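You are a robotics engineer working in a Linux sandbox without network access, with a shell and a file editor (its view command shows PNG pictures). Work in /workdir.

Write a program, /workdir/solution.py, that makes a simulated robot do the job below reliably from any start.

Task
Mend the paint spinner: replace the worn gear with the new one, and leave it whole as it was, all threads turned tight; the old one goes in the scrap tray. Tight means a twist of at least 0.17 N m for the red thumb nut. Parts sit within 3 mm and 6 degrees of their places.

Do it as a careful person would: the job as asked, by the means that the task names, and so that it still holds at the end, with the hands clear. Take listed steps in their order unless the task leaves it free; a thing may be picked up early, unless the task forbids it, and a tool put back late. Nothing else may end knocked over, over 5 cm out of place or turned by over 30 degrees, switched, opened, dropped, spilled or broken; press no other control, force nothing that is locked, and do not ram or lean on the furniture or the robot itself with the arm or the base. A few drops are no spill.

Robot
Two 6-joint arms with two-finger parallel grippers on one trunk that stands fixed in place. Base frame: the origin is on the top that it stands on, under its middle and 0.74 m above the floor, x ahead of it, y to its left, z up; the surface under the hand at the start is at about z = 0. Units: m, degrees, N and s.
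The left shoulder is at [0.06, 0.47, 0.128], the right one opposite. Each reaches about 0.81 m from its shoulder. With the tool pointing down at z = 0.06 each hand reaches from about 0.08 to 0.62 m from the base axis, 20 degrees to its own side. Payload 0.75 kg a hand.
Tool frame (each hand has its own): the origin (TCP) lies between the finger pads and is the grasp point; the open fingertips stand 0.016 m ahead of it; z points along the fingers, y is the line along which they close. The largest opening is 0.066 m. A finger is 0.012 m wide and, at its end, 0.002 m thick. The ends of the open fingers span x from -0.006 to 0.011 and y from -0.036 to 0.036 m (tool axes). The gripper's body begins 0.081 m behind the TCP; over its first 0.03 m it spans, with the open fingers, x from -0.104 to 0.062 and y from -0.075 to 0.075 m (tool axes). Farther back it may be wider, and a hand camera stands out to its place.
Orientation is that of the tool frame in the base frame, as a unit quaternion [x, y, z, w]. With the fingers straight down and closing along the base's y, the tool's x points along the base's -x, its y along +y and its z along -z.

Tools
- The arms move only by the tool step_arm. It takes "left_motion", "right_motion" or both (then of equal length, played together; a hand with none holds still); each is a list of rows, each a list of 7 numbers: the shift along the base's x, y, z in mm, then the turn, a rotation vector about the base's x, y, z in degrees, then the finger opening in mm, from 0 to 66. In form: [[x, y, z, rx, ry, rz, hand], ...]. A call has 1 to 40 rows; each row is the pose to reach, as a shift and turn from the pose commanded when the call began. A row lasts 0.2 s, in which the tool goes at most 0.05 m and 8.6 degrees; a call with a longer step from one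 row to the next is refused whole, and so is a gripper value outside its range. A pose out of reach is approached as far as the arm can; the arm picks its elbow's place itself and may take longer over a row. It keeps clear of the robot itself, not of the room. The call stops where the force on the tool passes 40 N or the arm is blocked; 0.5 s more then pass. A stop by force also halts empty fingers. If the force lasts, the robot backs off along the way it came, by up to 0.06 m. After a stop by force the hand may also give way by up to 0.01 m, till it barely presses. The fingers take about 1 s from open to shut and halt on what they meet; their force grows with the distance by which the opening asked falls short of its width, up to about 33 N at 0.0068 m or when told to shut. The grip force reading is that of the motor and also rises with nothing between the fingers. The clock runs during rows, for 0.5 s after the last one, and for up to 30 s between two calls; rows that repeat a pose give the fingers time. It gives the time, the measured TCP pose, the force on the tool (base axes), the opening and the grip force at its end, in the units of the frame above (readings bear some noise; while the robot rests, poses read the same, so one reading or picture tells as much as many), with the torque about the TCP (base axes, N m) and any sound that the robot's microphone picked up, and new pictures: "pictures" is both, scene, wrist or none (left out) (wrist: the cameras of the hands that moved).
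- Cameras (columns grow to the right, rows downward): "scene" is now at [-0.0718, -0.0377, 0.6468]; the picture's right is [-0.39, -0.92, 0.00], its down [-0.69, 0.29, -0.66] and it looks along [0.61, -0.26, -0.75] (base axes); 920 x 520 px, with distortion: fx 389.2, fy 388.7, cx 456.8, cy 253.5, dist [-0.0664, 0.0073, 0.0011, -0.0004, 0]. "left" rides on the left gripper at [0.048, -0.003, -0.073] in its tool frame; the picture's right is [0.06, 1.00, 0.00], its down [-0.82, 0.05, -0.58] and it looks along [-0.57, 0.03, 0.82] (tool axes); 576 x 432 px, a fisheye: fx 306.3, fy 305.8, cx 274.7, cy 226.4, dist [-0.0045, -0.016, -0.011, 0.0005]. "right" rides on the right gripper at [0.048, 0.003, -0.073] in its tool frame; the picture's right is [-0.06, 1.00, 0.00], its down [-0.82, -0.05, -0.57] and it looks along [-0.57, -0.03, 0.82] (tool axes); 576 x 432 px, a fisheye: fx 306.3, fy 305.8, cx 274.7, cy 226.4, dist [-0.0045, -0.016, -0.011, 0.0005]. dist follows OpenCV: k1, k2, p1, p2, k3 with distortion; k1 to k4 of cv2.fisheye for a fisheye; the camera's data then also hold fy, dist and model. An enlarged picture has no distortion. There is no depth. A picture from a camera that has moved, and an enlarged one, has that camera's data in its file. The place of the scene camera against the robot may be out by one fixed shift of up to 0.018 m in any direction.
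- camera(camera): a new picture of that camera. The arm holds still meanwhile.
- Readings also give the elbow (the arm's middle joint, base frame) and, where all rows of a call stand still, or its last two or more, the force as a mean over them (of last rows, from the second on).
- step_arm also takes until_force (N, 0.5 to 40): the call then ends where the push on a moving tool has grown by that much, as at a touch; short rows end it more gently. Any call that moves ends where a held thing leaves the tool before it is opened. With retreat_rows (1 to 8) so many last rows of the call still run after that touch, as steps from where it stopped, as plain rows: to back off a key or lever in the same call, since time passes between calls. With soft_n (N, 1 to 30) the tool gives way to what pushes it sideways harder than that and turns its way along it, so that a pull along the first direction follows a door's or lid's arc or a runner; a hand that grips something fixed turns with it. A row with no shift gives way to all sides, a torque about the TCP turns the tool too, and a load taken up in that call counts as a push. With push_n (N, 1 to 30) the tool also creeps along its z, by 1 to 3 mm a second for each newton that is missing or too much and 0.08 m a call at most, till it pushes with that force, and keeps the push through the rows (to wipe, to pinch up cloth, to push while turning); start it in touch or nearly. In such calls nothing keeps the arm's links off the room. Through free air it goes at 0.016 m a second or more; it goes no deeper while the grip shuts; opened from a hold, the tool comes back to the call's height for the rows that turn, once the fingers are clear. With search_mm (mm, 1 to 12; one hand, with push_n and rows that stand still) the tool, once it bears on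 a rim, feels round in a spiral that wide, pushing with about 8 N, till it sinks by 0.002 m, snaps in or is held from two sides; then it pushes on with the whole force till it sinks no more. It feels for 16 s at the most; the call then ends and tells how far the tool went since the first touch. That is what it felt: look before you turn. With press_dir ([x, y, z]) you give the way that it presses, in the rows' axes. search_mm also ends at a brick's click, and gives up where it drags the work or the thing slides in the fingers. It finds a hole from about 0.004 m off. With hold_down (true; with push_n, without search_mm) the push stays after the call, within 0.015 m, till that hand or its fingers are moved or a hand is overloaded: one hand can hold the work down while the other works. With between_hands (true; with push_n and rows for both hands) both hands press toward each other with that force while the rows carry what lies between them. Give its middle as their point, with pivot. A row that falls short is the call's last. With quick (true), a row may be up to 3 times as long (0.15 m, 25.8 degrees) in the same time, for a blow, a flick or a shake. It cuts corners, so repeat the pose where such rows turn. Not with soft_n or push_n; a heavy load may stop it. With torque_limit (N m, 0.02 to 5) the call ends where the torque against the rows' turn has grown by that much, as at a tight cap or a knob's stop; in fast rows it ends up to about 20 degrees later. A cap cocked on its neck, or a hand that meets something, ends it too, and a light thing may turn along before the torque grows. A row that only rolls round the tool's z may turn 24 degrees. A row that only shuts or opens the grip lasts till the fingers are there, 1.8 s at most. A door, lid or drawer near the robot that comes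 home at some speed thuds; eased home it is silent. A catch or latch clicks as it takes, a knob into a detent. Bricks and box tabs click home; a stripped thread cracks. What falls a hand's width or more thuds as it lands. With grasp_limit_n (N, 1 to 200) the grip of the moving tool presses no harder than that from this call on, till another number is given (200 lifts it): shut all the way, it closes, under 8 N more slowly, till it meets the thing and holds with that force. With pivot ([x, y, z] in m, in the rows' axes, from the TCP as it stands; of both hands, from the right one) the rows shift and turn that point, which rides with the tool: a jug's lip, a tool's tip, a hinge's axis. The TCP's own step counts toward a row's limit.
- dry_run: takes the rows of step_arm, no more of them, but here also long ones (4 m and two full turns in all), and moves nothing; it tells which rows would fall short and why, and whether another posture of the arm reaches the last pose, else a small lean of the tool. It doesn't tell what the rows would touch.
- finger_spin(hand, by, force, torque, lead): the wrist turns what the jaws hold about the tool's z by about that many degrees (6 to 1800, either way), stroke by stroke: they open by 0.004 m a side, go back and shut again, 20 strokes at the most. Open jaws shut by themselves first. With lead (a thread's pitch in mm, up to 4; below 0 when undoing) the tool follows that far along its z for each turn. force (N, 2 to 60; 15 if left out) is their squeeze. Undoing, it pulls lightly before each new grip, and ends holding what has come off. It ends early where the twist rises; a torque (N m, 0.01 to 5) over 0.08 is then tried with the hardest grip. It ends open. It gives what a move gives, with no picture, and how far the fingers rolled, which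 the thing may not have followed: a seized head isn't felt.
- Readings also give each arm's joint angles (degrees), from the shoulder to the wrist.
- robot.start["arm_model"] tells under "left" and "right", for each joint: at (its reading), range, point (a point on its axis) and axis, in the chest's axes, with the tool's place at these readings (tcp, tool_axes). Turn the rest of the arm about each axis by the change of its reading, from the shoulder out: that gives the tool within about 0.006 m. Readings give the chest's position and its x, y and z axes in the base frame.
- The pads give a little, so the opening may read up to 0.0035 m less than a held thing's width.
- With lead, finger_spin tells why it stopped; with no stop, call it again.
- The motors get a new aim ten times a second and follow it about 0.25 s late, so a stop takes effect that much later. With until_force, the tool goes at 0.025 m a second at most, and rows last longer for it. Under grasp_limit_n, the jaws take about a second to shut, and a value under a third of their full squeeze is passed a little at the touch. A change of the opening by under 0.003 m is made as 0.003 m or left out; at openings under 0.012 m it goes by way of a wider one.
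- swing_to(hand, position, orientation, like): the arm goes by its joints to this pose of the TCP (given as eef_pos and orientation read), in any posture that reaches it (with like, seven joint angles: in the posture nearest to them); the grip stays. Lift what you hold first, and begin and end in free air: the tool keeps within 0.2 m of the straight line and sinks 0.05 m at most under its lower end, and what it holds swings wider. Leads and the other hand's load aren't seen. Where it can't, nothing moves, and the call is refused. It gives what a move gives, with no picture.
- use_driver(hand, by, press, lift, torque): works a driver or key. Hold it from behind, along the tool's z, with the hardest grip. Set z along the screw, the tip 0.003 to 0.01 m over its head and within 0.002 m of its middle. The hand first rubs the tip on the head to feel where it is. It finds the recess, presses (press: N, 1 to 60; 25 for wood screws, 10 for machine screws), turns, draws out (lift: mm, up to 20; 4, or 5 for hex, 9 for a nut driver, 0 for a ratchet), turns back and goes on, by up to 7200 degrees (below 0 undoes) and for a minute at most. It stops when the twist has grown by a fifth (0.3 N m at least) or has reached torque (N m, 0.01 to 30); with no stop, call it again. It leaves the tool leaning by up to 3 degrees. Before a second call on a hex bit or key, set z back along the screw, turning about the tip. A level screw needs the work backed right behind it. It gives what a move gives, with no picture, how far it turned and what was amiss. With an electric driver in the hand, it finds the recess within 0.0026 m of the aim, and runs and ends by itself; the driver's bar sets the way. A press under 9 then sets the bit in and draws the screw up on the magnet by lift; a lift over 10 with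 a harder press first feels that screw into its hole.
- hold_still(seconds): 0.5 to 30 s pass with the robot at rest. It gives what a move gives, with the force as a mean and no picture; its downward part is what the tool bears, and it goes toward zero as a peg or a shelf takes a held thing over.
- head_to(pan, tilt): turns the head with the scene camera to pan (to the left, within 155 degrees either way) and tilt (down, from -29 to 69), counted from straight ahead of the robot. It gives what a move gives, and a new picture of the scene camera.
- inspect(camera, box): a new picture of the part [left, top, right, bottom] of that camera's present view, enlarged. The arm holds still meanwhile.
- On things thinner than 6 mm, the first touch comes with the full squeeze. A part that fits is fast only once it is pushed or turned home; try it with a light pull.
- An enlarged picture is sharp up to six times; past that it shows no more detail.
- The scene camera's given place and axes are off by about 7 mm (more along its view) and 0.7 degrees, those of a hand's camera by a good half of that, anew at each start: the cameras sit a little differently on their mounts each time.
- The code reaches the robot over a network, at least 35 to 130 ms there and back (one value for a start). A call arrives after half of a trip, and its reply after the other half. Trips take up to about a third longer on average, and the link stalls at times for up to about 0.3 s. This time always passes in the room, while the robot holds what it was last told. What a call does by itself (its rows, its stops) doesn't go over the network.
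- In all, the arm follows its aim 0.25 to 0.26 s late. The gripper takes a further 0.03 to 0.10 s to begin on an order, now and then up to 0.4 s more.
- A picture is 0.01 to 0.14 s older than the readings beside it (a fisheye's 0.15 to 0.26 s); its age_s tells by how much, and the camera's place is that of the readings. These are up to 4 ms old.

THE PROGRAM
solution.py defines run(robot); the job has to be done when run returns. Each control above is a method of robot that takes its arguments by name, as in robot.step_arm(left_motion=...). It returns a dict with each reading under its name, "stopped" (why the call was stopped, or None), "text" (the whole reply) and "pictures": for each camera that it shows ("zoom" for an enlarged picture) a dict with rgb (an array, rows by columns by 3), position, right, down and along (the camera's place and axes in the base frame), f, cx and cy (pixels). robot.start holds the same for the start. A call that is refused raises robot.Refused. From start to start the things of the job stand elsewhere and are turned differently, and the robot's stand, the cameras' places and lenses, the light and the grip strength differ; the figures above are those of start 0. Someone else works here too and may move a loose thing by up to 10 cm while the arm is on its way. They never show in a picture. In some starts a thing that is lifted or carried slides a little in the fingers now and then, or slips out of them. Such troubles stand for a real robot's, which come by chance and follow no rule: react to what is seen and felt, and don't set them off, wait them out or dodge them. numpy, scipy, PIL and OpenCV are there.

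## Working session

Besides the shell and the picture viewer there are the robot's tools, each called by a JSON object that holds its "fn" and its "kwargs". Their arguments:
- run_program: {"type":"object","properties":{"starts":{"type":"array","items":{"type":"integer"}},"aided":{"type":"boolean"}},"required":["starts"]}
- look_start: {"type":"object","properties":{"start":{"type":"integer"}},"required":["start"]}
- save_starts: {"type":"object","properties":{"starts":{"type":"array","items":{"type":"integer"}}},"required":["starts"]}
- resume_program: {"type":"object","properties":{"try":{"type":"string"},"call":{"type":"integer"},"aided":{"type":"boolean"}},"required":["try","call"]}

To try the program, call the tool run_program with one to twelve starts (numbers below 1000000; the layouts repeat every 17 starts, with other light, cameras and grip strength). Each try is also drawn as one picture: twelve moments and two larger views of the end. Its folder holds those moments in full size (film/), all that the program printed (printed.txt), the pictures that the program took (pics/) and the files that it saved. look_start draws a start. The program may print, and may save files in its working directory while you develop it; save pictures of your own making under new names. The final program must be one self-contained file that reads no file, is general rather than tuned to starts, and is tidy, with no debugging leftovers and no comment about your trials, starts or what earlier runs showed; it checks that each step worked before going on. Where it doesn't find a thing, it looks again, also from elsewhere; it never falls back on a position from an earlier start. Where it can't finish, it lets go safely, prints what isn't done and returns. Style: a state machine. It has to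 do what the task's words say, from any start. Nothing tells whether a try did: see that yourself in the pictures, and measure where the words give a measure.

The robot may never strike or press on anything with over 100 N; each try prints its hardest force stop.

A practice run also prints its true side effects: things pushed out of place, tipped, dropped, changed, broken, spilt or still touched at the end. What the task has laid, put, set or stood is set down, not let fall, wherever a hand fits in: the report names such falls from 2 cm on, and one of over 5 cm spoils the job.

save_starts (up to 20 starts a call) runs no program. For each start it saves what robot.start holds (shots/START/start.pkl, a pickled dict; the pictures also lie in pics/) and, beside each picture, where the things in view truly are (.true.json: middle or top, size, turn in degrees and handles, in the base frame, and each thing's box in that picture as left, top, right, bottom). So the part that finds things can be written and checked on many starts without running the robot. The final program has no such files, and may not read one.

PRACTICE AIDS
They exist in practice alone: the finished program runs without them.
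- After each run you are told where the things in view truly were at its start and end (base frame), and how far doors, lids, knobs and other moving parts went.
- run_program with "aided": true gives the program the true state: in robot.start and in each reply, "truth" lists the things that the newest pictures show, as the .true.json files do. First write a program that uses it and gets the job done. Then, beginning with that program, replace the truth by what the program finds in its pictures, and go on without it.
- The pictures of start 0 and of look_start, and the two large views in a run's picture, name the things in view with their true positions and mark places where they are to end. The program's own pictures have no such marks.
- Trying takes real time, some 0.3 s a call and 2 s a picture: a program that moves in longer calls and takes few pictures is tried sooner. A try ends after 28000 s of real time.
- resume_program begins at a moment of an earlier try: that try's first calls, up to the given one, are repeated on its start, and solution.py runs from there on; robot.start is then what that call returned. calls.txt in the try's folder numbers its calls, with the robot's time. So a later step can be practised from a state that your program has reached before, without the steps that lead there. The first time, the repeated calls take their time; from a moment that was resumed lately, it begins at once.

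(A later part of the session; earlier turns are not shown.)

```bash
cd /workdir; ls; ls src; wc -l src/*; cat src/a_head.py src/b_shapes.py
```

```text
a2.py
baseT.pkl
cam.py
dev2.py
dev3.py
dev4.py
devlib.py
e1.py
e10.py
e11.py
e12.py
e2.py
e3.py
e4.py
e5.py
e6.py
e7.py
e8.py
e9.py
g1.py
g2.py
g3.py
g4.py
g5.py
g6.py
g7.py
g8.py
g9.py
kin.py
pics
plot.py
runs
shots
solution.py
src
start0
tools_sheet.py
view
vis0.py
vt.py
a_head.py
b_shapes.py
c_view.py
   74 src/a_head.py
  105 src/b_shapes.py
  168 src/c_view.py
  347 total
"""Mends the paint spinner: strips it, scraps the worn gear, fits the new one and builds it up again.

Lengths are in mm and angles in degrees. Poses are 4 x 4 matrices in the frame of the arm's readings.
"""
from dataclasses import dataclass
from itertools import product

import cv2
import numpy as np
from numpy.linalg import inv, norm
from scipy.optimize import least_squares
from scipy.spatial.transform import Rotation


# ---------------------------------------------------------------------------------------- poses

def pose(x=0., y=0., z=0., rx=0., ry=0., rz=0.):
    """A pose from a position and a rotation vector."""
    T = np.eye(4)
    T[:3, :3] = Rotation.from_rotvec([rx, ry, rz], degrees=True).as_matrix()
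    T[:3, 3] = x, y, z
    return T


def down(x, y, z, yaw):
    """The tool pointing down, with its x axis (the camera's side) along the azimuth yaw."""
    return pose(x, y, z, rz=yaw) @ pose(rx=180)


def gap(A, B):
    """The shift and the turn, in base axes, that lead from pose B to pose A."""
    turn = Rotation.from_matrix(A[:3, :3] @ B[:3, :3].T).as_rotvec(degrees=True)
    return np.r_[A[:3, 3] - B[:3, 3], turn]


def moved(T, shift=(0, 0, 0), turn=(0, 0, 0)):
    """T shifted, and turned about its own origin, in base axes."""
    out = pose(0, 0, 0, *turn) @ T
    out[:3, 3] = T[:3, 3] + shift
    return out


def raised(T, by):
    return moved(T, (0, 0, by))


def apply(T, points):
    return np.asarray(points, float) @ T[:3, :3].T + T[:3, 3]


def frame(axes, origin):
    """A pose from three rounded axes and an origin in metres."""
    u, _, v = np.linalg.svd(np.array(axes, float).T)
    T = np.eye(4)
    T[:3, :3], T[:3, 3] = u @ v, np.array(origin) * 1000
    return T


def heading(vector):
    return np.degrees(np.arctan2(vector[1], vector[0]))


def angle(a, b):
    return np.degrees(np.arctan2(norm(np.cross(a, b)), a @ b))


def wrap(value, period=360):
    return (value + period / 2) % period - period / 2


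def span(half, step):
    count = int(round(half / step))
    return np.arange(-count, count + 1) * step


# --------------------------------------------------------------------------------------- shapes
# A shape is a table of edge points: place, outward normal, wall (the point shows only where its
# wall faces the camera) and tone (how the colour inside differs from the colour outside).

ANY, LIGHT, DARK = (0, 0, 0), (.5, .5, .5), (-.5, -.5, -.5)
COOL, WARM, RED = (-1, 0, 1), (1, 0, -1), (1, -1, 0)


def circle(radius, z, tone, centre=(0, 0), count=None, wall=0):
    count = count or int(np.clip(radius * 6, 16, 160))
    a = np.arange(count) * 2 * np.pi / count
    normal = np.stack([np.cos(a), np.sin(a), 0 * a], 1)
    return np.c_[normal * radius + [*centre, z], normal, np.full(count, wall), np.tile(tone, (count, 1))]


def polygon(corners, z, tone, step=2.):
    corners, rows = np.array(corners, float), []
    for a, b in zip(corners, np.roll(corners, -1, 0)):
        along, count = (b - a) / norm(b - a), max(1, round(norm(b - a) / step))
        rows += [[*(a + (b - a) * (k + .5) / count), z, along[1], -along[0], 0, 0, *tone] for k in range(count)]
    return np.array(rows)


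def box(x0, y0, x1, y1, z, tone, step=2.):
    return polygon([(x0, y0), (x1, y0), (x1, y1), (x0, y1)], z, tone, step)


def teeth(count, tip, root, tip_width, root_width, z, tone):
    profile = (root, -root_width), (tip, -tip_width), (tip, tip_width), (root, root_width)
    polar = [(r, 2 * np.pi * k / count + w / 2 / r) for k in range(count) for r, w in profile]
    return polygon([(r * np.cos(a), r * np.sin(a)) for r, a in polar], z, tone, 9)


def join(*shapes):
    return np.vstack(shapes)


def battery_band(x, y, green_side):
    a = np.radians(span(40, 8))
    return np.c_[0 * a + x, y + 7 * np.sin(a), 24.3 + 7 * np.cos(a),
                 np.tile([-green_side, 0, 0, 0, -1, 1, 0], (len(a), 1))]


def compound_gear(tone):
    return dict(rough=join(circle(21, 5.2, tone, count=40), circle(2.7, 21, DARK)),
                fine=join(teeth(42, 22, 20, .94, 2.1, 5.2, tone), circle(2.72, 21, DARK, count=40)),
                radius=22, height=21, period=360 / 42, grain=.25,
                width=14, tips=8, seat=(34, 17.3), pin=45.5, leeway=.6)


@dataclass(eq=False)
class Thing:
    """Something on the table. Its frame stands at the middle of its underside."""
    name: str
    rough: np.ndarray       # smooth outline, for finding it
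    fine: np.ndarray        # all its edges, for measuring it
    radius: float
    height: float
    period: float = 360     # the turn after which it looks the same
    grain: float = .6       # the blur at which its fine edges still show
    round: bool = True      # whether the rough outline is the same at every turn
    width: float = 0        # the opening that holds it
    tips: float = 0         # the height of the fingertips when they hold it
    seat: tuple = (0, 0)    # x and z of its place in the spinner's base
    pin: float = 82.1       # the height of the pin's tip that it goes over
    leeway: float = 1.      # how well it has to be centred over that tip


BASE = Thing('spinner', join(circle(79.85, 32.1, COOL, count=48), circle(77, 32.1, DARK, count=48)),
             join(circle(79.85, 32.1, COOL), circle(77, 32.1, DARK), circle(77, 15.5, LIGHT, wall=-1),
                  box(-30.2, -66.1, 30.2, -37, 20.9, ANY), battery_band(9.8, -44.5, -1), battery_band(-9.8, -59, 1),
                  *[join(circle(5.5, 40.5, ANY, (x, 0), 24), circle(1.55, 49.8, LIGHT, (x, 0))) for x in (-65, 65)]),
             radius=80, height=85)
NUT = Thing('red nut', join(circle(12.2, 14, RED, count=32), circle(3.2, 14, DARK)),
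            join(teeth(36, 12.5, 11.83, .61, 1.4, 14, RED), circle(3.23, 14, DARK, count=40)),
            radius=13, height=14, period=10, grain=.2, width=24, tips=3, seat=(0, 70.5), leeway=.5)
DOTS = [(r * np.cos(2 * np.pi * k / count), r * np.sin(2 * np.pi * k / count))
        for r, count in ((40, 12), (56, 12), (70, 24)) for k in range(count)]
PLATTER = Thing('platter', circle(79.5, 6, (-.6, .3, 1), count=64),
                join(*[circle(1.62, 6, DARK, dot, 8) for dot in DOTS]),
                radius=80, height=20, period=30, grain=.7, width=31.5, tips=8.5, seat=(0, 50.5), leeway=.8)
BRIDGE = Thing('bridge', box(-73, -14, 73, 14, 10, WARM, 6),
               join(box(-73, -14, 73, 14, 10, (1, .2, -.6)),
                    *[circle(r, 10, (-1, 0, 0), (x, 0), 24)
                      for x, r in ((-65, 3.17), (-34, 2.77), (0, 4.2), (34, 2.77), (65, 3.17))]),
               radius=75, height=10, period=180, round=False, width=27.5, tips=1.5, seat=(0, 40.5))
BLACK = Thing('black gear', circle(26, 4.9, DARK, count=48),
              join(teeth(52, 27, 25.2, .97, 2.06, 4.9, ANY), circle(4.2, 15, ANY, count=40)),
              radius=27, height=15, period=360 / 52, grain=.25, width=18.5, tips=6.5, seat=(0, 24.2))
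WORN = Thing('worn gear', **compound_gear((.6, .8, -.6)))
NEW = Thing('new gear', **compound_gear((.2, .5, .8)))
TRAY_RIM = box(-54, -54, 54, 54, 26, RED, 8)
TRAY = Thing('scrap tray', TRAY_RIM, TRAY_RIM, radius=72, height=26, period=90, grain=1.5, round=False)
BOARD_RIM = box(-150, -380, 150, 380, 8, DARK, 30)

# The edges of the fingers' inner faces when they are wide open, in the tool's x and z.
FINGER_EDGES = join(*[polygon([(-9.3, -38), (7.5, 16), (-1.7, 16)], y, DARK, 1.)[56:] for y in (-33, 33)])


def finger_hulls(opening):
    """Points in the tool's frame that enclose each finger."""
    corners = (-3, -.7, 17), (9.5, -.7, 17), (9.5, 3.5, 17), (24, -.7, -18), (23, 12, -18), (-11.5, -.5, -50), (10, 25, -50)
    return [[(x, side * (opening / 2 + y), z) for x, y, z in corners] for side in (-1, 1)]
```

```bash
cd /workdir; cat src/c_view.py
```

```text
# --------------------------------------------------------------------------------------- vision

class View:
    """A picture with its camera, in which shapes are sought and fitted by their edges."""

    def __init__(self, picture, correction=np.eye(4)):
        self.rgb = picture['rgb']
        self.pose = correction @ frame([picture[k] for k in ('right', 'down', 'along')], picture['position'])
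        self.focal = np.array([picture['f'], picture.get('fy', picture['f'])])
        self.centre = np.array([picture['cx'], picture['cy']])
        self.model, self.dist = picture.get('model'), picture.get('dist')
        self.size = np.array(self.rgb.shape[1::-1])
        self.log = np.log(self.rgb.astype(np.float32) + 25)
        self.hidden = np.zeros(self.rgb.shape[:2], np.uint8)

    def project(self, points):
        p = apply(inv(self.pose), points)
        xy = p[..., :2] / np.maximum(p[..., 2:], 1)
        if self.dist is not None:
            r = np.hypot(xy[..., :1], xy[..., 1:]) + 1e-9
            if self.model == 'fisheye':
                t = np.arctan(r)
                xy = xy * t / r * np.polyval([*self.dist[::-1], 1], t * t)
            else:
                xy = xy * np.polyval([self.dist[1], self.dist[0], 1], r * r)
        return xy * self.focal + self.centre

    def scale(self, point):
        """Pixels for each mm at this point."""
        return self.focal[0] / norm(point - self.pose[:3, 3])

    def hide(self, points):
        """Leaves out what lies behind the hull of these points."""
        hull = cv2.convexHull(np.clip(self.project(points), -2e4, 2e4).astype(np.int32))
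        cv2.fillConvexPoly(self.hidden, hull, 1)

    def shows(self, uv):
        inside = ((uv > 3) & (uv < self.size - 4)).all(-1)
        col, row = np.moveaxis(np.clip(np.rint(uv), 0, self.size - 1).astype(int), -1, 0)
        return inside & (self.hidden[row, col] == 0), row, col

    def sample(self, points):
        """The log colours at these points, and which of them are in view."""
        seen, row, col = self.shows(self.project(points))
        return self.log[row, col], seen

    def trace(self, T, shape):
        """A shape's points in space and in the picture, their normals there, and which face the camera."""
        points, outward = apply(T, shape[:, :3]), shape[:, 3:6] @ T[:3, :3].T
        uv = self.project(points)
        along = self.project(points + .05 * np.cross(T[:3, 2], outward)) - uv
        normal = along[:, ::-1] * [1, -1] / (norm(along, axis=1)[:, None] + 1e-12)
        normal *= np.sign(((self.project(points + .05 * outward) - uv) * normal).sum(1))[:, None]
        sight = self.pose[:3, 3] - points
        facing = shape[:, 6] * (outward * sight).sum(1) >= .15 * norm(sight, axis=1) * abs(shape[:, 6])
        return points, uv, normal, facing

    @staticmethod
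    def response(change, tone):
        """How strongly a change of colour across an edge agrees with the edge's tone."""
        return np.where(tone.any(-1), (change * tone).sum(-1), .5 * norm(change, axis=-1))

    def seek(self, poses, shifts, shape, blur, contrast=.1):
        """Scores the shape at every pose under every shift; blur is in mm. Gives a table of poses by shifts."""
        sigma = max(.8, blur * self.scale(poses[0][:3, 3]))
        smooth = cv2.GaussianBlur(self.log, (0, 0), sigma) * (-2.5 * sigma)
        d_row, d_col = np.gradient(smooth, axis=(0, 1))
        table = np.zeros((len(poses), len(shifts)))
        for i, T in enumerate(poses):
            points, _, normal, facing = self.trace(T, shape)
            points, normal, tone = points[facing], normal[facing].astype(np.float32), shape[facing, 7:]
            for k in range(0, len(shifts), 2000):
                seen, row, col = self.shows(self.project(points + shifts[k:k + 2000, None]))
                value = self.response(d_col[row, col] * normal[:, :1] + d_row[row, col] * normal[:, 1:], tone)
                votes = (seen * value / (abs(value) + contrast)).sum(1)
                table[i, k:k + 2000] = votes / np.maximum(seen.sum(1), .4 * len(points))
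        return table

    def peaks(self, poses, shifts, shape, blur, count=1, apart=3.):
        """The best scored poses that lie well apart, with their scores."""
        table = self.seek(poses, shifts, shape, blur)
        scores, out = table.max(0), []
        for _ in range(count):
            k = scores.argmax()
            out.append((moved(poses[table[:, k].argmax()], shifts[k]), scores[k]))
            scores[norm((shifts - shifts[k])[:, :2], axis=1) < apart] = -1
        return out

    def edges(self, T, shape, reach):
        """Looks for each point's edge within reach pixels. Gives the points, edges, normals, offsets and weights."""
        _, uv, normal, facing = self.trace(T, shape)
        keep = facing & self.shows(uv)[0]
        shape, uv, normal = shape[keep], uv[keep], normal[keep]
        if not keep.any():
            return shape[:, :3], uv, normal, np.zeros(0), np.zeros(0)
        steps = span(reach + 1, .5)
        grid = (uv[:, None] + normal[:, None] * steps[:, None]).astype(np.float32)
        profile = cv2.remap(cv2.GaussianBlur(self.log, (0, 0), .8), grid[..., 0], grid[..., 1], cv2.INTER_CUBIC,
                            borderMode=cv2.BORDER_REPLICATE)
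        value = self.response(profile[:, :-2] - profile[:, 2:], shape[:, None, 7:])
        before, here, after = value[:, :-2], value[:, 1:-1], value[:, 2:]
        merit = (here > before) * (here >= after) * here * np.exp(-(steps[2:-2] / reach) ** 2)
        at = np.arange(len(uv)), merit.argmax(1)
        found, peak = merit[at] > 0, here[at]
        bend = np.minimum(before[at] - 2 * peak + after[at], -1e-9)
        offset = found * (steps[2:-2][at[1]] + .25 * (before[at] - after[at]) / bend)
        return shape[:, :3], uv + normal * offset[:, None], normal, offset, found * peak ** 2 / (peak ** 2 + .02 ** 2)

    def fit(self, T, shape, doubt, reaches=(1., .7, .5, .4, .3)):
        """Refines the pose T, which may be off by doubt (three shifts, three turns); reaches are in mm."""
        twist, pixels = np.zeros(6), self.scale(T[:3, 3])
        for reach in np.maximum(np.array(reaches) * pixels, 1.5):
            points, uv, normal, _, weight = self.edges(T @ pose(*twist), shape, reach)

            def misses(v):
                return ((self.project(apply(T @ pose(*v), points)) - uv) * normal).sum(1)

            for _ in range(4):
                miss = misses(twist)
                slopes = np.stack([(misses(twist + .01 * e) - miss) / .01 for e in np.eye(6)], 1)
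                weighted = slopes.T * weight / (1 + (4 * miss / reach) ** 2)
                twist -= np.linalg.solve(weighted @ slopes + np.diag(np.power(doubt, -2.)),
                                         weighted @ miss + twist / np.square(doubt))
        return T @ pose(*twist)

    def match(self, T, shape):
        """The share of the shape's visible points that lie on an edge."""
        within = max(.7, .15 * self.scale(T[:3, 3]))
        _, _, _, offset, weight = self.edges(T, shape, 3 * within)
        return (weight * (abs(offset) < within)).sum() / max(len(offset), .15 * len(shape))


def level_grid(half, step):
    return np.array([(x, y, 0) for x, y in product(span(half, step), repeat=2)], float)


def locate(view, thing, guess, spread, swivel=180, least=.5):
    """Measures a thing that lies within spread mm and swivel degrees of the guess. None if it isn't there."""
    def shifts(T, half, step, depth, depth_step):
        ray = (T[:3, 3] - view.pose[:3, 3]) / norm(T[:3, 3] - view.pose[:3, 3])
        return (level_grid(half, step)[:, None] + span(depth, depth_step)[:, None] * ray).reshape(-1, 3)

    def turned(T, half, arc):
        return [T @ pose(rz=a) for a in span(min(half, thing.period / 2), np.degrees(arc / thing.radius))]

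    best, step = (0, None), 1.25 * thing.grain
    sparse = thing.fine[::3 if len(thing.fine) > 350 else 1]
    starts = [guess] if thing.round else turned(guess, swivel, 4)
    for T, _ in view.peaks(starts, shifts(guess, spread, 1.5, 5, 5), thing.rough, 1.5, count=3):
        T = view.fit(T, thing.rough, [2, 2, 2, .5, .5, 1], (3, 2, 1.5))
        (T, _), = view.peaks(turned(T, swivel if thing.round else 2, 1.5 * thing.grain),
                             shifts(T, min(4 * step, 2.5), step, 4, max(1, 2 * step)), sparse, thing.grain)
        T = view.fit(T, thing.fine, [3] * 6, thing.grain * np.array([3, 3, 2, 2, 1.5, 1, 1]))
        best = max(best, (view.match(T, thing.fine), T), key=lambda entry: entry[0])
        if best[0] > .68:
            break
    return best[1] if best[0] >= least else None


def spot(view, thing, level):
    """The likeliest places of a thing standing at this level anywhere on the table, from an overview."""
    turns = [0] if thing.round else span(thing.period / 2, np.degrees(8 / thing.radius))
    step = 2.5 if thing.round else 5
    shifts = np.array([(x, y, 0) for x in np.arange(20, 520, step) for y in np.arange(-500, 260, step)])
    blur = min(step, thing.radius / 8 + .3)
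    return view.peaks([pose(z=level, rz=a) for a in turns], shifts, thing.outline, blur, count=4, apart=thing.radius)
```

```bash
cd /workdir; cat dev4.py; cat kin.py
```

```text
np.set_printoptions(precision=2,suppress=True,linewidth=170)
def add(T,d):
    T=T.copy(); T[:3,3]+=d[:3]; T[:3,:3]=Rot.from_rotvec(d[3:],degrees=True).as_matrix()@T[:3,:3]; return T
def tool(x,y,z,yaw):
    T=np.eye(4); T[:3,:3]=down(yaw); T[:3,3]=[x,y,z]; return T
def up(T,z): return add(T,np.r_[0,0,z,0,0,0])
AMP=np.array([0.7,1.1,0.9,0.5,0.6,0.8])
class Arm:
    def __init__(s,D,h,st):
        s.D=D; s.h=h
        s.K=Kin(st['arm_model'][h],np.array(st['chest position']))
        s.w=66.; s.X=inv(rpose(st,h))@Cam(st['pictures'][h]).T
        s.play=np.zeros(6); s.trim=np.zeros(6); s.goal=s.T(); s.qg=s.q(); s.C=s.T()
    def T(s): return rpose(s.D.last,s.h)
    def q(s): return s.K.ik(s.T(),rq(s.D.last,s.h))
    def reach(s,q): return np.linalg.norm(s.K.fk(q)[:2,3]-s.K.pt[1][:2])/1000
    def band(s,q): return np.array([.28,1.7*s.reach(q),.5,.17,.22,.35])
    def sag(s,q): return np.array([0,3.1*s.reach(q)-.35,.55,0,0,0])-s.trim
    def aim(s,T):
        q=s.K.ik(T,s.qg); s.play=np.clip(s.play+(q-s.qg)/0.12,-1,1); s.qg=q; s.goal=T
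        return s.K.fk(q-s.sag(q)+s.band(q)*s.play)
    def send(s,Ts,tag='',**kw):
        while len(Ts)>40: s.send(Ts[:40],**kw); Ts=Ts[40:]
        rows=[[float(x) for x in diff(T,s.C)]+[s.w] for T in Ts]
        r=s.D.call('step_arm',tag=tag,**{s.h+'_motion':rows},**kw); s.C=Ts[-1].copy()
        if r['stopped']: print('STOPPED',s.D.n,r['stopped']); s.goal=s.T(); s.qg=s.q(); s.C=s.K.fk(s.qg-s.sag(s.qg))
        if np.linalg.norm(diff(s.T(),s.goal)[:3])>20 or 'short' in r['text']: print('FAR',s.D.n,diff(s.T(),s.goal),r['text'][:300])
        return r
    def swing(s,T):
        C=s.aim(T)
        s.D.call('swing_to',hand=s.h,position=[float(x) for x in C[:3,3]/1000],orientation=[float(x) for x in Rot.from_matrix(C[:3,:3]).as_quat()]); s.C=C
    def solve(s,T):
        q=s.K.ik(T,s.qg); q[5]=(q[5]+180)%360-180; return q
    def rows(s,T,step):
        q0,q1=s.qg,s.solve(T); G=s.goal; d=T[:3,3]-G[:3,3]
        turn=max(np.linalg.norm(diff(T,G)[3:]),abs((q1-q0)[5]-(q1-q0)[0]))
        n=max(1,int(np.ceil(max(np.linalg.norm(d)/step,turn/6.)))); L=[]
        for k in range(1,n+1):
            W=s.K.fk(q0+(q1-q0)*k/n); W[:3,3]=G[:3,3]+d*k/n; L.append(s.aim(W))
        return L
    def go(s,T,step=25,hold=0,**kw):
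        L=s.rows(T,step); return s.send(L+[L[-1]]*hold,**kw)
    def dither(s,n=10):
        q=s.qg-s.sag(s.qg); s.play[:]=0
        return [s.K.fk(q+AMP*(1-0.8*i/n)*(-1)**i) for i in range(n)]+[s.K.fk(q)]
    def settle(s,T,tol=1.0,it=3,step=25,n=10,quiet=False):
        for k in range(it):
            s.send(s.rows(T,step)+s.dither(n))
            e=diff(T,s.T()); s.trim=s.trim+0.6*np.clip(s.qg-s.q(),-.6,.6)
            if not quiet: print('settle',s.D.n,e)
            if np.linalg.norm(e[:2])<tol and abs(e[2])<2*tol and abs(e[3:]).max()<0.8: break
        return e
    def grip(s,w,n=1,**kw):
        s.w=w; r=s.send([s.C]*n,**kw); s.show('grip'); return r
    def show(s,tag=''):
        r=s.D.last; h=s.h
        print(tag,s.D.n,r['clock'],s.T()[:3,3],'err',diff(s.T(),s.goal),'F',r[h+'_ft_force'],'w',r[h+'_width'],r[h+'_gripper_force'],r['stopped'] or '')
    def pic(s,box=None,tag=''):
        r=s.D.call('camera',camera=s.h,tag=tag) if box is None else s.D.call('inspect',camera=s.h,box=box,tag=tag)
        return Cam(r['pictures'][s.h if box is None else 'zoom'])
def checkpoint(D,name,S):
    out={k:({kk:vv for kk,vv in v.__dict__.items() if kk not in('D','K')} if isinstance(v,Arm) else v) for k,v in S.items()}
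    out['n']=D.n
    pickle.dump(out,open(f'ck_{name}.pkl','wb')); print('CHECKPOINT',name,D.n); D.save()
def restore(robot,f,start):
    st=pickle.load(open(f'/workdir/shots/{start}/start.pkl','rb')); D=Dev.__new__(Dev); D.r=robot; D.last=robot.start; D.truth={}
    S=pickle.load(open(f,'rb')); D.n=S.pop('n'); D.call('hold_still',seconds=0.5)
    for k in ('L','R'):
        a=Arm(D,S[k]['h'],st); a.__dict__.update(S[k]); S[k]=a
    return D,S
def scene_zoom(D,p,half=60):
    c=Cam(D.call('camera',camera='scene')['pictures']['scene']) if not hasattr(D,'sc') else D.sc
    D.sc=c; u=c.project(ap(inv(c.T),p)); k=c.fx/np.linalg.norm(c.T[:3,3]-p)*half
    return D.call('inspect',camera='scene',box=[int(u[0]-k*1.77),int(u[1]-k),int(u[0]+k*1.77),int(u[1]+k)])
def tr(D,*names):
    for n in D.truth:
        if any(k in n for k in names):
            t=D.truth[n]; print('   truth',n,t['centre'],t['yaw'],t['tilt'],t['foot_top_z'])
import numpy as np
from scipy.spatial.transform import Rotation as Rot
class Kin:
    def __init__(s,m,chest):
        ix=[0,1,3,4,5,6]
        s.at=np.array(m['at'])[ix]; s.pt=(np.array(m['point'])[ix]+chest)*1000; s.ax=np.array(m['axis'])[ix]
        s.ax/=np.linalg.norm(s.ax,axis=1)[:,None]
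        s.T0=np.eye(4); u,_,v=np.linalg.svd(np.array(m['tool_axes']).T); s.T0[:3,:3]=u@v; s.T0[:3,3]=(np.array(m['tcp'])+chest)*1000
    def fk(s,q,jac=False):
        T=np.eye(4); P=[];A=[]
        for p,a,d in zip(s.pt,s.ax,np.asarray(q)-s.at):
            P.append(T[:3,:3]@p+T[:3,3]); A.append(T[:3,:3]@a)
            S=np.eye(4); S[:3,:3]=Rot.from_rotvec(a*d,degrees=True).as_matrix(); S[:3,3]=p-S[:3,:3]@p; T=T@S
        T=T@s.T0
        if not jac: return T
        A=np.array(A); return T,np.vstack([np.radians(np.cross(A,T[:3,3]-np.array(P))).T,A.T])
    def ik(s,T,q):
        q=np.array(q,float)
        for i in range(40):
            F,J=s.fk(q,True); e=diff(T,F); dq=np.linalg.solve(J.T@J+1e-3*np.eye(6),J.T@e)
            q+=dq*min(1,15/max(1e-9,abs(dq).max()))
            if abs(e).max()<1e-3: break
        return q
def diff(A,B): return np.r_[A[:3,3]-B[:3,3],Rot.from_matrix(A[:3,:3]@B[:3,:3].T).as_rotvec(degrees=True)]
def rpose(r,h):
    T=np.eye(4); T[:3,:3]=Rot.from_quat(r[h+'_orientation']).as_matrix(); T[:3,3]=np.array(r[h+'_eef_pos'])*1000; return T
def rq(r,h): return np.array(r[h+'_joint angles'])[[0,1,3,4,5,6]]
```

```bash
cd /workdir; cat dev2.py; echo ------; cat devlib.py; echo -----; cat vt.py; echo ----; cat g8.py; echo ----; cat g9.py
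```

```text
np.set_printoptions(precision=2,suppress=True,linewidth=170)
def add(T,d):
    T=T.copy(); T[:3,3]+=d[:3]; T[:3,:3]=Rot.from_rotvec(d[3:],degrees=True).as_matrix()@T[:3,:3]; return T
def tool(x,y,z,yaw):
    T=np.eye(4); T[:3,:3]=down(yaw); T[:3,3]=[x,y,z]; return T
AMP=np.array([0.7,1.1,0.9,0.5,0.6,0.8])
class Arm:
    def __init__(s,D,h,st):
        s.D=D; s.h=h
        s.K=Kin(st['arm_model'][h],np.array(st['chest position']))
        s.C=rpose(st,h); s.C[:3,:3]=down(180); s.bias=np.zeros(6); s.w=66.
        s.X=inv(rpose(st,h))@Cam(st['pictures'][h]).T
    def T(s): return rpose(s.D.last,s.h)
    def q(s): return s.K.ik(s.T(),rq(s.D.last,s.h))
    def send(s,Ts,tag='',**kw):
        rows=[[float(x) for x in diff(T,s.C)]+[s.w] for T in Ts]
        r=s.D.call('step_arm',tag=tag,**{s.h+'_motion':rows},**kw); s.C=Ts[-1].copy()
        if r['stopped']: print('STOPPED',s.D.n,r['stopped']); s.C=add(s.T(),s.bias)
        return r
    def line(s,T,step=25,A=None):
        A=s.C if A is None else A
        d=diff(T,A); n=max(1,int(np.ceil(max(np.linalg.norm(d[:3])/step,np.linalg.norm(d[3:])/8))))
        return [add(A,d*k/n) for k in range(1,n+1)]
    def go(s,T,step=25,hold=0,**kw):
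        C=add(T,s.bias); return s.send(s.line(C,step)+[C]*hold,**kw)
    def settle(s,T,tol=1.0,it=3,step=25):
        for k in range(it):
            C=add(T,s.bias); q=s.K.ik(C,s.q()); L=s.line(C,step)
            if len(L)>28: s.send(L); L=[]
            s.send(L+[s.K.fk(q+AMP*(1-0.08*i)*(-1)**i) for i in range(10)]+[C,C])
            e=diff(T,s.T()); s.bias+=e*(1 if k==0 else 0.7); print('settle',s.D.n,e)
            if np.linalg.norm(e[:2])<tol and abs(e[2])<1.5*tol and abs(e[3:]).max()<0.6: break
    def grip(s,w,n=5,**kw):
        s.w=w; r=s.send([s.C]*n,**kw); s.show('grip'); return r
    def show(s,tag=''):
        r=s.D.last; h=s.h
        print(tag,s.D.n,r['clock'],s.T()[:3,3],'cmd-read',diff(s.C,s.T())-s.bias,'F',r[h+'_ft_force'],'T',r[h+'_wrist_torque'],'w',r[h+'_width'],r[h+'_gripper_force'],r['stopped'])
    def pic(s,box=None,tag=''):
        r=s.D.call('camera',camera=s.h,tag=tag) if box is None else s.D.call('inspect',camera=s.h,box=box,tag=tag)
        return Cam(r['pictures'][s.h if box is None else 'zoom'])
def calibrate(A,c,yaw):
    obs=[]
    for dy in (-80,80,0):
        A.go(tool(c[0],c[1],135,yaw+dy),hold=3)
        cam=A.pic(); T,ok,d,e=fit_dots(cam,c[:2],13)
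        W=cam.T@T; a=np.degrees(np.arctan2(W[1,0],W[0,0])); T=T@se3([0,0,0,0,0,30*round((yaw-a)/30)])
        obs.append((cam.T@inv(A.X),T))
    P0=obs[-1][0]@A.X@obs[-1][1]
    def f(v):
        X=se3(v[:6])@A.X; P=P0@se3(v[6:])
        return np.concatenate([diff(Tt@X@T,P)/[.15,.15,.15,.06,.06,.06] for Tt,T in obs]+[v[:6]/[4,4,4,.6,.6,.6]])
    r=least_squares(f,np.zeros(12)); print('handeye',r.x[:6],'res',r.fun)
    A.X=se3(r.x[:6])@A.X; P=P0@se3(r.x[6:]); print('platter',vec(P))
    return P@se3([0,0,-62,0,0,0])
def checkpoint(D,name,S):
    st=dict(S); D_=[(a,a.D) for a in S.values() if isinstance(a,Arm)]
    out={k:({kk:vv for kk,vv in v.__dict__.items() if kk not in('D','K')} if isinstance(v,Arm) else v) for k,v in S.items()}
    out['n']=D.n
    pickle.dump(out,open(f'ck_{name}.pkl','wb')); print('CHECKPOINT',name,D.n)
def restore(robot,f,start):
    st=pickle.load(open(f'/workdir/shots/{start}/start.pkl','rb')); D=Dev.__new__(Dev); D.r=robot; D.last=robot.start; D.truth={}
    S=pickle.load(open(f,'rb')); D.n=S.pop('n')
    for k in ('L','R'):
        a=Arm(D,S[k]['h'],st); a.__dict__.update(S[k]); S[k]=a
    return D,S
def scene_zoom(D,p,half=60):
    c=Cam(D.call('camera',camera='scene')['pictures']['scene']) if not hasattr(D,'sc') else D.sc
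    D.sc=c; u=c.project(ap(inv(c.T),p)); k=c.fx/np.linalg.norm(c.T[:3,3]-p)*half
    return D.call('inspect',camera='scene',box=[int(u[0]-k*1.77),int(u[1]-k),int(u[0]+k*1.77),int(u[1]+k)])
def tr(D,*names):
    for n in names:
        t=D.truth.get(n); print('   truth',n,t and (t['centre'],t['yaw'],t['tilt'],t['foot_top_z']))
def roll(A,deg,rise=0,step=20,**kw):
    n=int(np.ceil(abs(deg)/step)); C=A.C.copy(); rows=[]
    for k in range(1,n+1):
        rows.append([float(x) for x in np.r_[-C[:3,2]*rise*k/n,-C[:3,2]*deg*k/n]]+[A.w])
    r=A.D.call('step_arm',**{A.h+'_motion':rows},**kw)
    A.C=add(C,np.array(rows[-1][:6]))
    if r['stopped']: print('STOPPED',r['stopped']); A.C=add(A.T(),A.bias)
    A.show('roll %d q7 %.1f'%(deg,r[A.h+'_joint angles'][6])); return r
def setdown(A,x,y,z,yaw,high,name,opening,B=np.eye(4)):
    """z: TCP height at touch"""
    A.go(tool(x,y,high,yaw),step=40)
    A.go(tool(x,y,z+12,yaw),hold=2); A.show('above'); A.pic()
    for k in range(9):
        A.send([add(A.C,np.r_[0,0,-3,0,0,0])]); A.show('down')
        if A.C[2,3]-A.bias[2]-A.T()[2,3]<-9: break
    A.pic(); tr(A.D,name)
    A.grip(opening,n=1)
    A.go(tool(x,y,z+50,yaw),hold=2); A.pic(); A.pic([150,50,400,300]); tr(A.D,name)
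------
import numpy as np, pickle, time
from scipy.spatial.transform import Rotation as Rot
LOG=[]
def down(yaw):
    """tool pointing down with its x along the azimuth yaw"""
    c,s=np.cos(np.radians(yaw)),np.sin(np.radians(yaw))
    return np.array([[c,s,0],[s,-c,0],[0,0,-1.]]).T
class Dev:
    def __init__(s,robot):
        s.r=robot; s.last=robot.start; s.n=0
        s.grip={h:robot.start[h+'_width']*1000 for h in('left','right')}
        s.truth={t['name']:t for t in robot.start.get('truth',[])}
    def call(s,name,tag='',**kw):
        r=getattr(s.r,name)(**kw); s.n+=1
        if 'left_eef_pos' in r: s.last=r
        for t in r.get('truth',[]) or []: s.truth[t['name']]=t
        rec={k:v for k,v in r.items() if k!='pictures'}
        rec['pictures']={c:{k:v for k,v in p.items() if k!='rgb'} for c,p in r.get('pictures',{}).items()}
        rec.update(n=s.n,call=name,tag=tag,kw=kw)
        LOG.append(rec)
        return r
    def pose(s,h):
        return np.array(s.last[h+'_eef_pos']),Rot.from_quat(s.last[h+'_orientation']).as_matrix()
    def rel(s,h,d=(0,0,0),rv=(0,0,0),grip=None,step=25.,hold=0,tag='',n=None,**kw):
        d=np.array(d,float); rv=np.array(rv,float)
        if grip is not None: s.grip[h]=grip
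        n=n or max(1,int(np.ceil(max(np.linalg.norm(d)/step,np.linalg.norm(rv)/8))))
        rows=[list(d*k/n)+list(rv*k/n)+[s.grip[h]] for k in range(1,n+1)]
        rows+= [rows[-1]]*hold
        return s.call('step_arm',tag=tag,**{h+'_motion':[[float(x) for x in r] for r in rows]},**kw)
    def goto(s,h,p,R,it=1,**kw):
        for i in range(it):
            p0,R0=s.pose(h)
            r=s.rel(h,(np.array(p)-p0)*1000,Rot.from_matrix(R@R0.T).as_rotvec(degrees=True),**kw)
            p0,R0=s.pose(h)
            print('goto',h,s.n,'err',np.round((p0-p)*1000,1),np.round(Rot.from_matrix(R0@R.T).as_rotvec(degrees=True),2),r['stopped'],r[h+'_ft_force'],r[h+'_joint angles'])
        return r
    def show(s,h,tag=''):
        r=s.last
        print(tag,s.n,r['clock'],r[h+'_eef_pos'],r[h+'_orientation'],'F',r[h+'_ft_force'],'T',r[h+'_wrist_torque'],'w',r[h+'_width'],r[h+'_gripper_force'],r[h+'_joint angles'],r['stopped'])
    def save(s):
        pickle.dump(LOG,open('log.pkl','wb'))
-----
import pickle,json,numpy as np,cv2,time
for f in ('a_head','b_shapes','c_view'): exec(open(f'/workdir/src/{f}.py').read())
np.set_printoptions(precision=2,suppress=True,linewidth=170)
def from_cam(d):
    T=d['T']; p=dict(rgb=d['rgb'],right=T[:3,0],down=T[:3,1],along=T[:3,2],position=T[:3,3]/1000,f=d['fx'],fy=d['fy'],cx=d['cx'],cy=d['cy'])
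    if d['model']!='pinhole': p.update(model=d['model'],dist=d['dist'])
    return View(p)
def load(f):
    f=f.replace('.png','').replace('.json',''); p=json.load(open(f+'.json')); p['rgb']=cv2.imread(f+'.png')[...,::-1].copy(); return View(p)
def draw(v,T,M,k=1.3,col=(0,255,0),im=None):
    if im is None:
        im=v.rgb[...,::-1].copy(); im[v.hidden>0]=im[v.hidden>0]//2+np.uint8([60,0,60])
        im=cv2.resize(im,None,fx=k,fy=k,interpolation=cv2.INTER_CUBIC)
    _,u,n,ok=v.trace(T,M); ok&=v.shows(u)[0]
    for p in u[ok]: cv2.circle(im,tuple(int(x) for x in ((p+.5)*k-.5)*16),16,col,-1,cv2.LINE_AA,4)
    return im
def tile(ims,cols,out='view/s.png',k=1):
    h=max(i.shape[0] for i in ims); w=max(i.shape[1] for i in ims); S=np.zeros((-(-len(ims)//cols)*h,cols*w,3),np.uint8)
    for j,i in enumerate(ims): S[j//cols*h:j//cols*h+i.shape[0],j%cols*w:j%cols*w+i.shape[1]]=i
    cv2.imwrite('/workdir/'+out,cv2.resize(S,None,fx=k,fy=k,interpolation=cv2.INTER_AREA))
def desc(T): return '%s tilt %s yaw %.1f'%(T[:3,3],T[:2,2]*57.3,heading(T[:3,0]))
def bundle(views,Ts,model,g0,gs,prior,reaches):
    g=np.array(g0,float); V=np.zeros((len(views),6)); m=len(g)
    for reach in reaches:
        obs=[]
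        for v,T,x in zip(views,Ts,V):
            M=model(g); _,u,n,ok=v.trace(T@pose(*x),M); ok&=v.shows(u)[0]; obs.append((ok,)+v.edges(T@pose(*x),M,reach))
        def f(x):
            M=model(x[:m]); r=[]
            for k,(v,T,(ok,_,u,n,_,w)) in enumerate(zip(views,Ts,obs)):
                y=x[m+6*k:m+6*k+6]; e=((v.project(apply(T@pose(*y),M[ok,:3]))-u)*n).sum(1); s=reach/4
                r+=[np.sqrt(w)*np.sign(e)*s*np.sqrt(np.log1p((e/s)**2)),y/prior]
            return np.concatenate(r+[(x[:m]-g0)/gs])
        r=least_squares(f,np.r_[g,V.ravel()],max_nfev=12); g=r.x[:m]; V=r.x[m:].reshape(-1,6)
    print('geom',g,'rms %.3f'%np.sqrt(np.mean(r.fun**2)))
    return g,[T@pose(*v) for T,v in zip(Ts,V)]
O=[(n,T,from_cam(a),from_cam(b)) for n,T,a,b in pickle.load(open('/workdir/runs/016_start0/out.pkl','rb'))]
----
from vt import *
import kin,sys
S=pickle.load(open('runs/014_start0/ck_empty.pkl','rb')); X=S['R']['X']
st=pickle.load(open('shots/0/start.pkl','rb')); X0=inv(kin.rpose(st,'right'))@View(st['pictures']['right']).pose
def prep(v,w):
    tool=v.pose@inv(X0); v.pose=tool@X
    for h in finger_hulls(w): v.hide(apply(tool,h))
    return tool
P='runs/014_start0/pics/'; P9='runs/009_start0/pics/'
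B=pose(296,-79,7.5,rz=-99.7)
cases=[(P+'170_zoom',27.4,[(BRIDGE,None,10),(BASE,B,8)]),(P+'197_zoom',18.1,[(BLACK,None,180),(BASE,B,8)]),(P+'224_zoom',13.7,[(WORN,None,180),(BASE,B,8)]),
 (P+'191_zoom',39.4,[(BLACK,B@pose(0,0,24),180)]),(P+'218_zoom',36,[(WORN,B@pose(34,0,17),180)]),(P+'233_zoom',36,[(WORN,pose(304,-295,12),180),(TRAY,pose(303,-297,8),180)]),
 (P9+'134_zoom',31.5,[(PLATTER,None,180)]),(P9+'106_zoom',23.6,[(NUT,None,180),(PLATTER,B@pose(z=50.5),180)]),(P9+'151_zoom',66,[(BRIDGE,B@pose(z=40.5),180),(BASE,B,8)]),(P+'184_zoom',46,[(BLACK,B@pose(0,0,24),180),(WORN,B@pose(34,0,17),180),(BASE,B,8)]),
 (P+'206_zoom',40,[(BLACK,pose(421,-220,8),180),(NEW,pose(440,-137,8),180)]),(P+'180_zoom',46,[(BRIDGE,pose(111,-89,0,rz=-170),180)])]
rng=np.random.default_rng(0); ims=[]
for f,w,L in cases:
    v=load(f); tool=prep(v,w); im=None
    for th,G,sw in L:
        held=G is None
        if held: G=tool@pose(0,0,16+th.tips)@pose(rx=180)
        out=[];t0=time.time()
        for k in range(5):
            s=3 if held else 8
            T,m=locate(v,th,G@pose(*rng.uniform(-s,s,2),rng.uniform(-3,3),*rng.uniform(-2,2,2),rng.uniform(-4,4)),s+4,sw); out.append((m,T))
        m,T=max(out,key=lambda o:o[0])
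        print(f[-8:],th.name,desc(T),'m',np.array([o[0] for o in out]),'d',np.array([norm(o[1][:3,3]-T[:3,3]) for o in out]),'%.1fs'%((time.time()-t0)/5), apply(inv(tool),T[:3,3]) if held else '')
        if held: v.hide(apply(T,join(th.fine,th.fine*[1,1,0,1,1,1,1,1,1,1])[:,:3]))
        hid=v.hidden.copy(); 
        if im is None: im=draw(v,T,th.fine[:0],1.)
        v.hidden[:]=0; im=draw(v,T,th.fine,1.,im=im); v.hidden=hid
    ims.append(im)
tile(ims,4,k=.85)
----
from vt import *
import sys
NUT.outline=circle(12.3,10,(1.2,-1.2,0),count=16); PLATTER.outline=circle(79.5,6,(-.6,.3,1),count=32); NEW.outline=circle(21,5,(.2,.5,.8),count=20); TRAY.outline=box(-54,-54,54,54,26,RED,14)
for i in range(17):
    v=load(f'shots/{i}/pics/000_scene'); t={x['name']:x for x in json.load(open(f'shots/{i}/pics/000_scene.true.json'))['things']}; line=f'{i:2d}'
    for th,n,z in((PLATTER,'grey platter',58),(NUT,'red thumb nut',78),(NEW,'new gear',8),(TRAY,'scrap tray',8)):
        t0=time.time(); c=np.array(t[n]['centre'][:2])*1000; P=spot(v,th,z)
        line+=' | '+' '.join('%.2f%s'%(s,'*%2d'%norm(T[:2,3]-c) if norm(T[:2,3]-c)<35 else '   ') for T,s in P[:3])
    t0=time.time(); sh=np.array([(x,y,0) for x in np.arange(280,400,4.) for y in np.arange(-200,60,4.)])
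    (T,s),=v.peaks([pose(rz=a) for a in span(8,1)],sh,BOARD_RIM,3); b=t.get('brown work board')
    print(line,'| %.2f'%s,T[:2,3],'%.0f'%heading(T[:3,0]),b and (b['centre'][:2],b['yaw']+90),'%.1fs'%(time.time()-t0))
```

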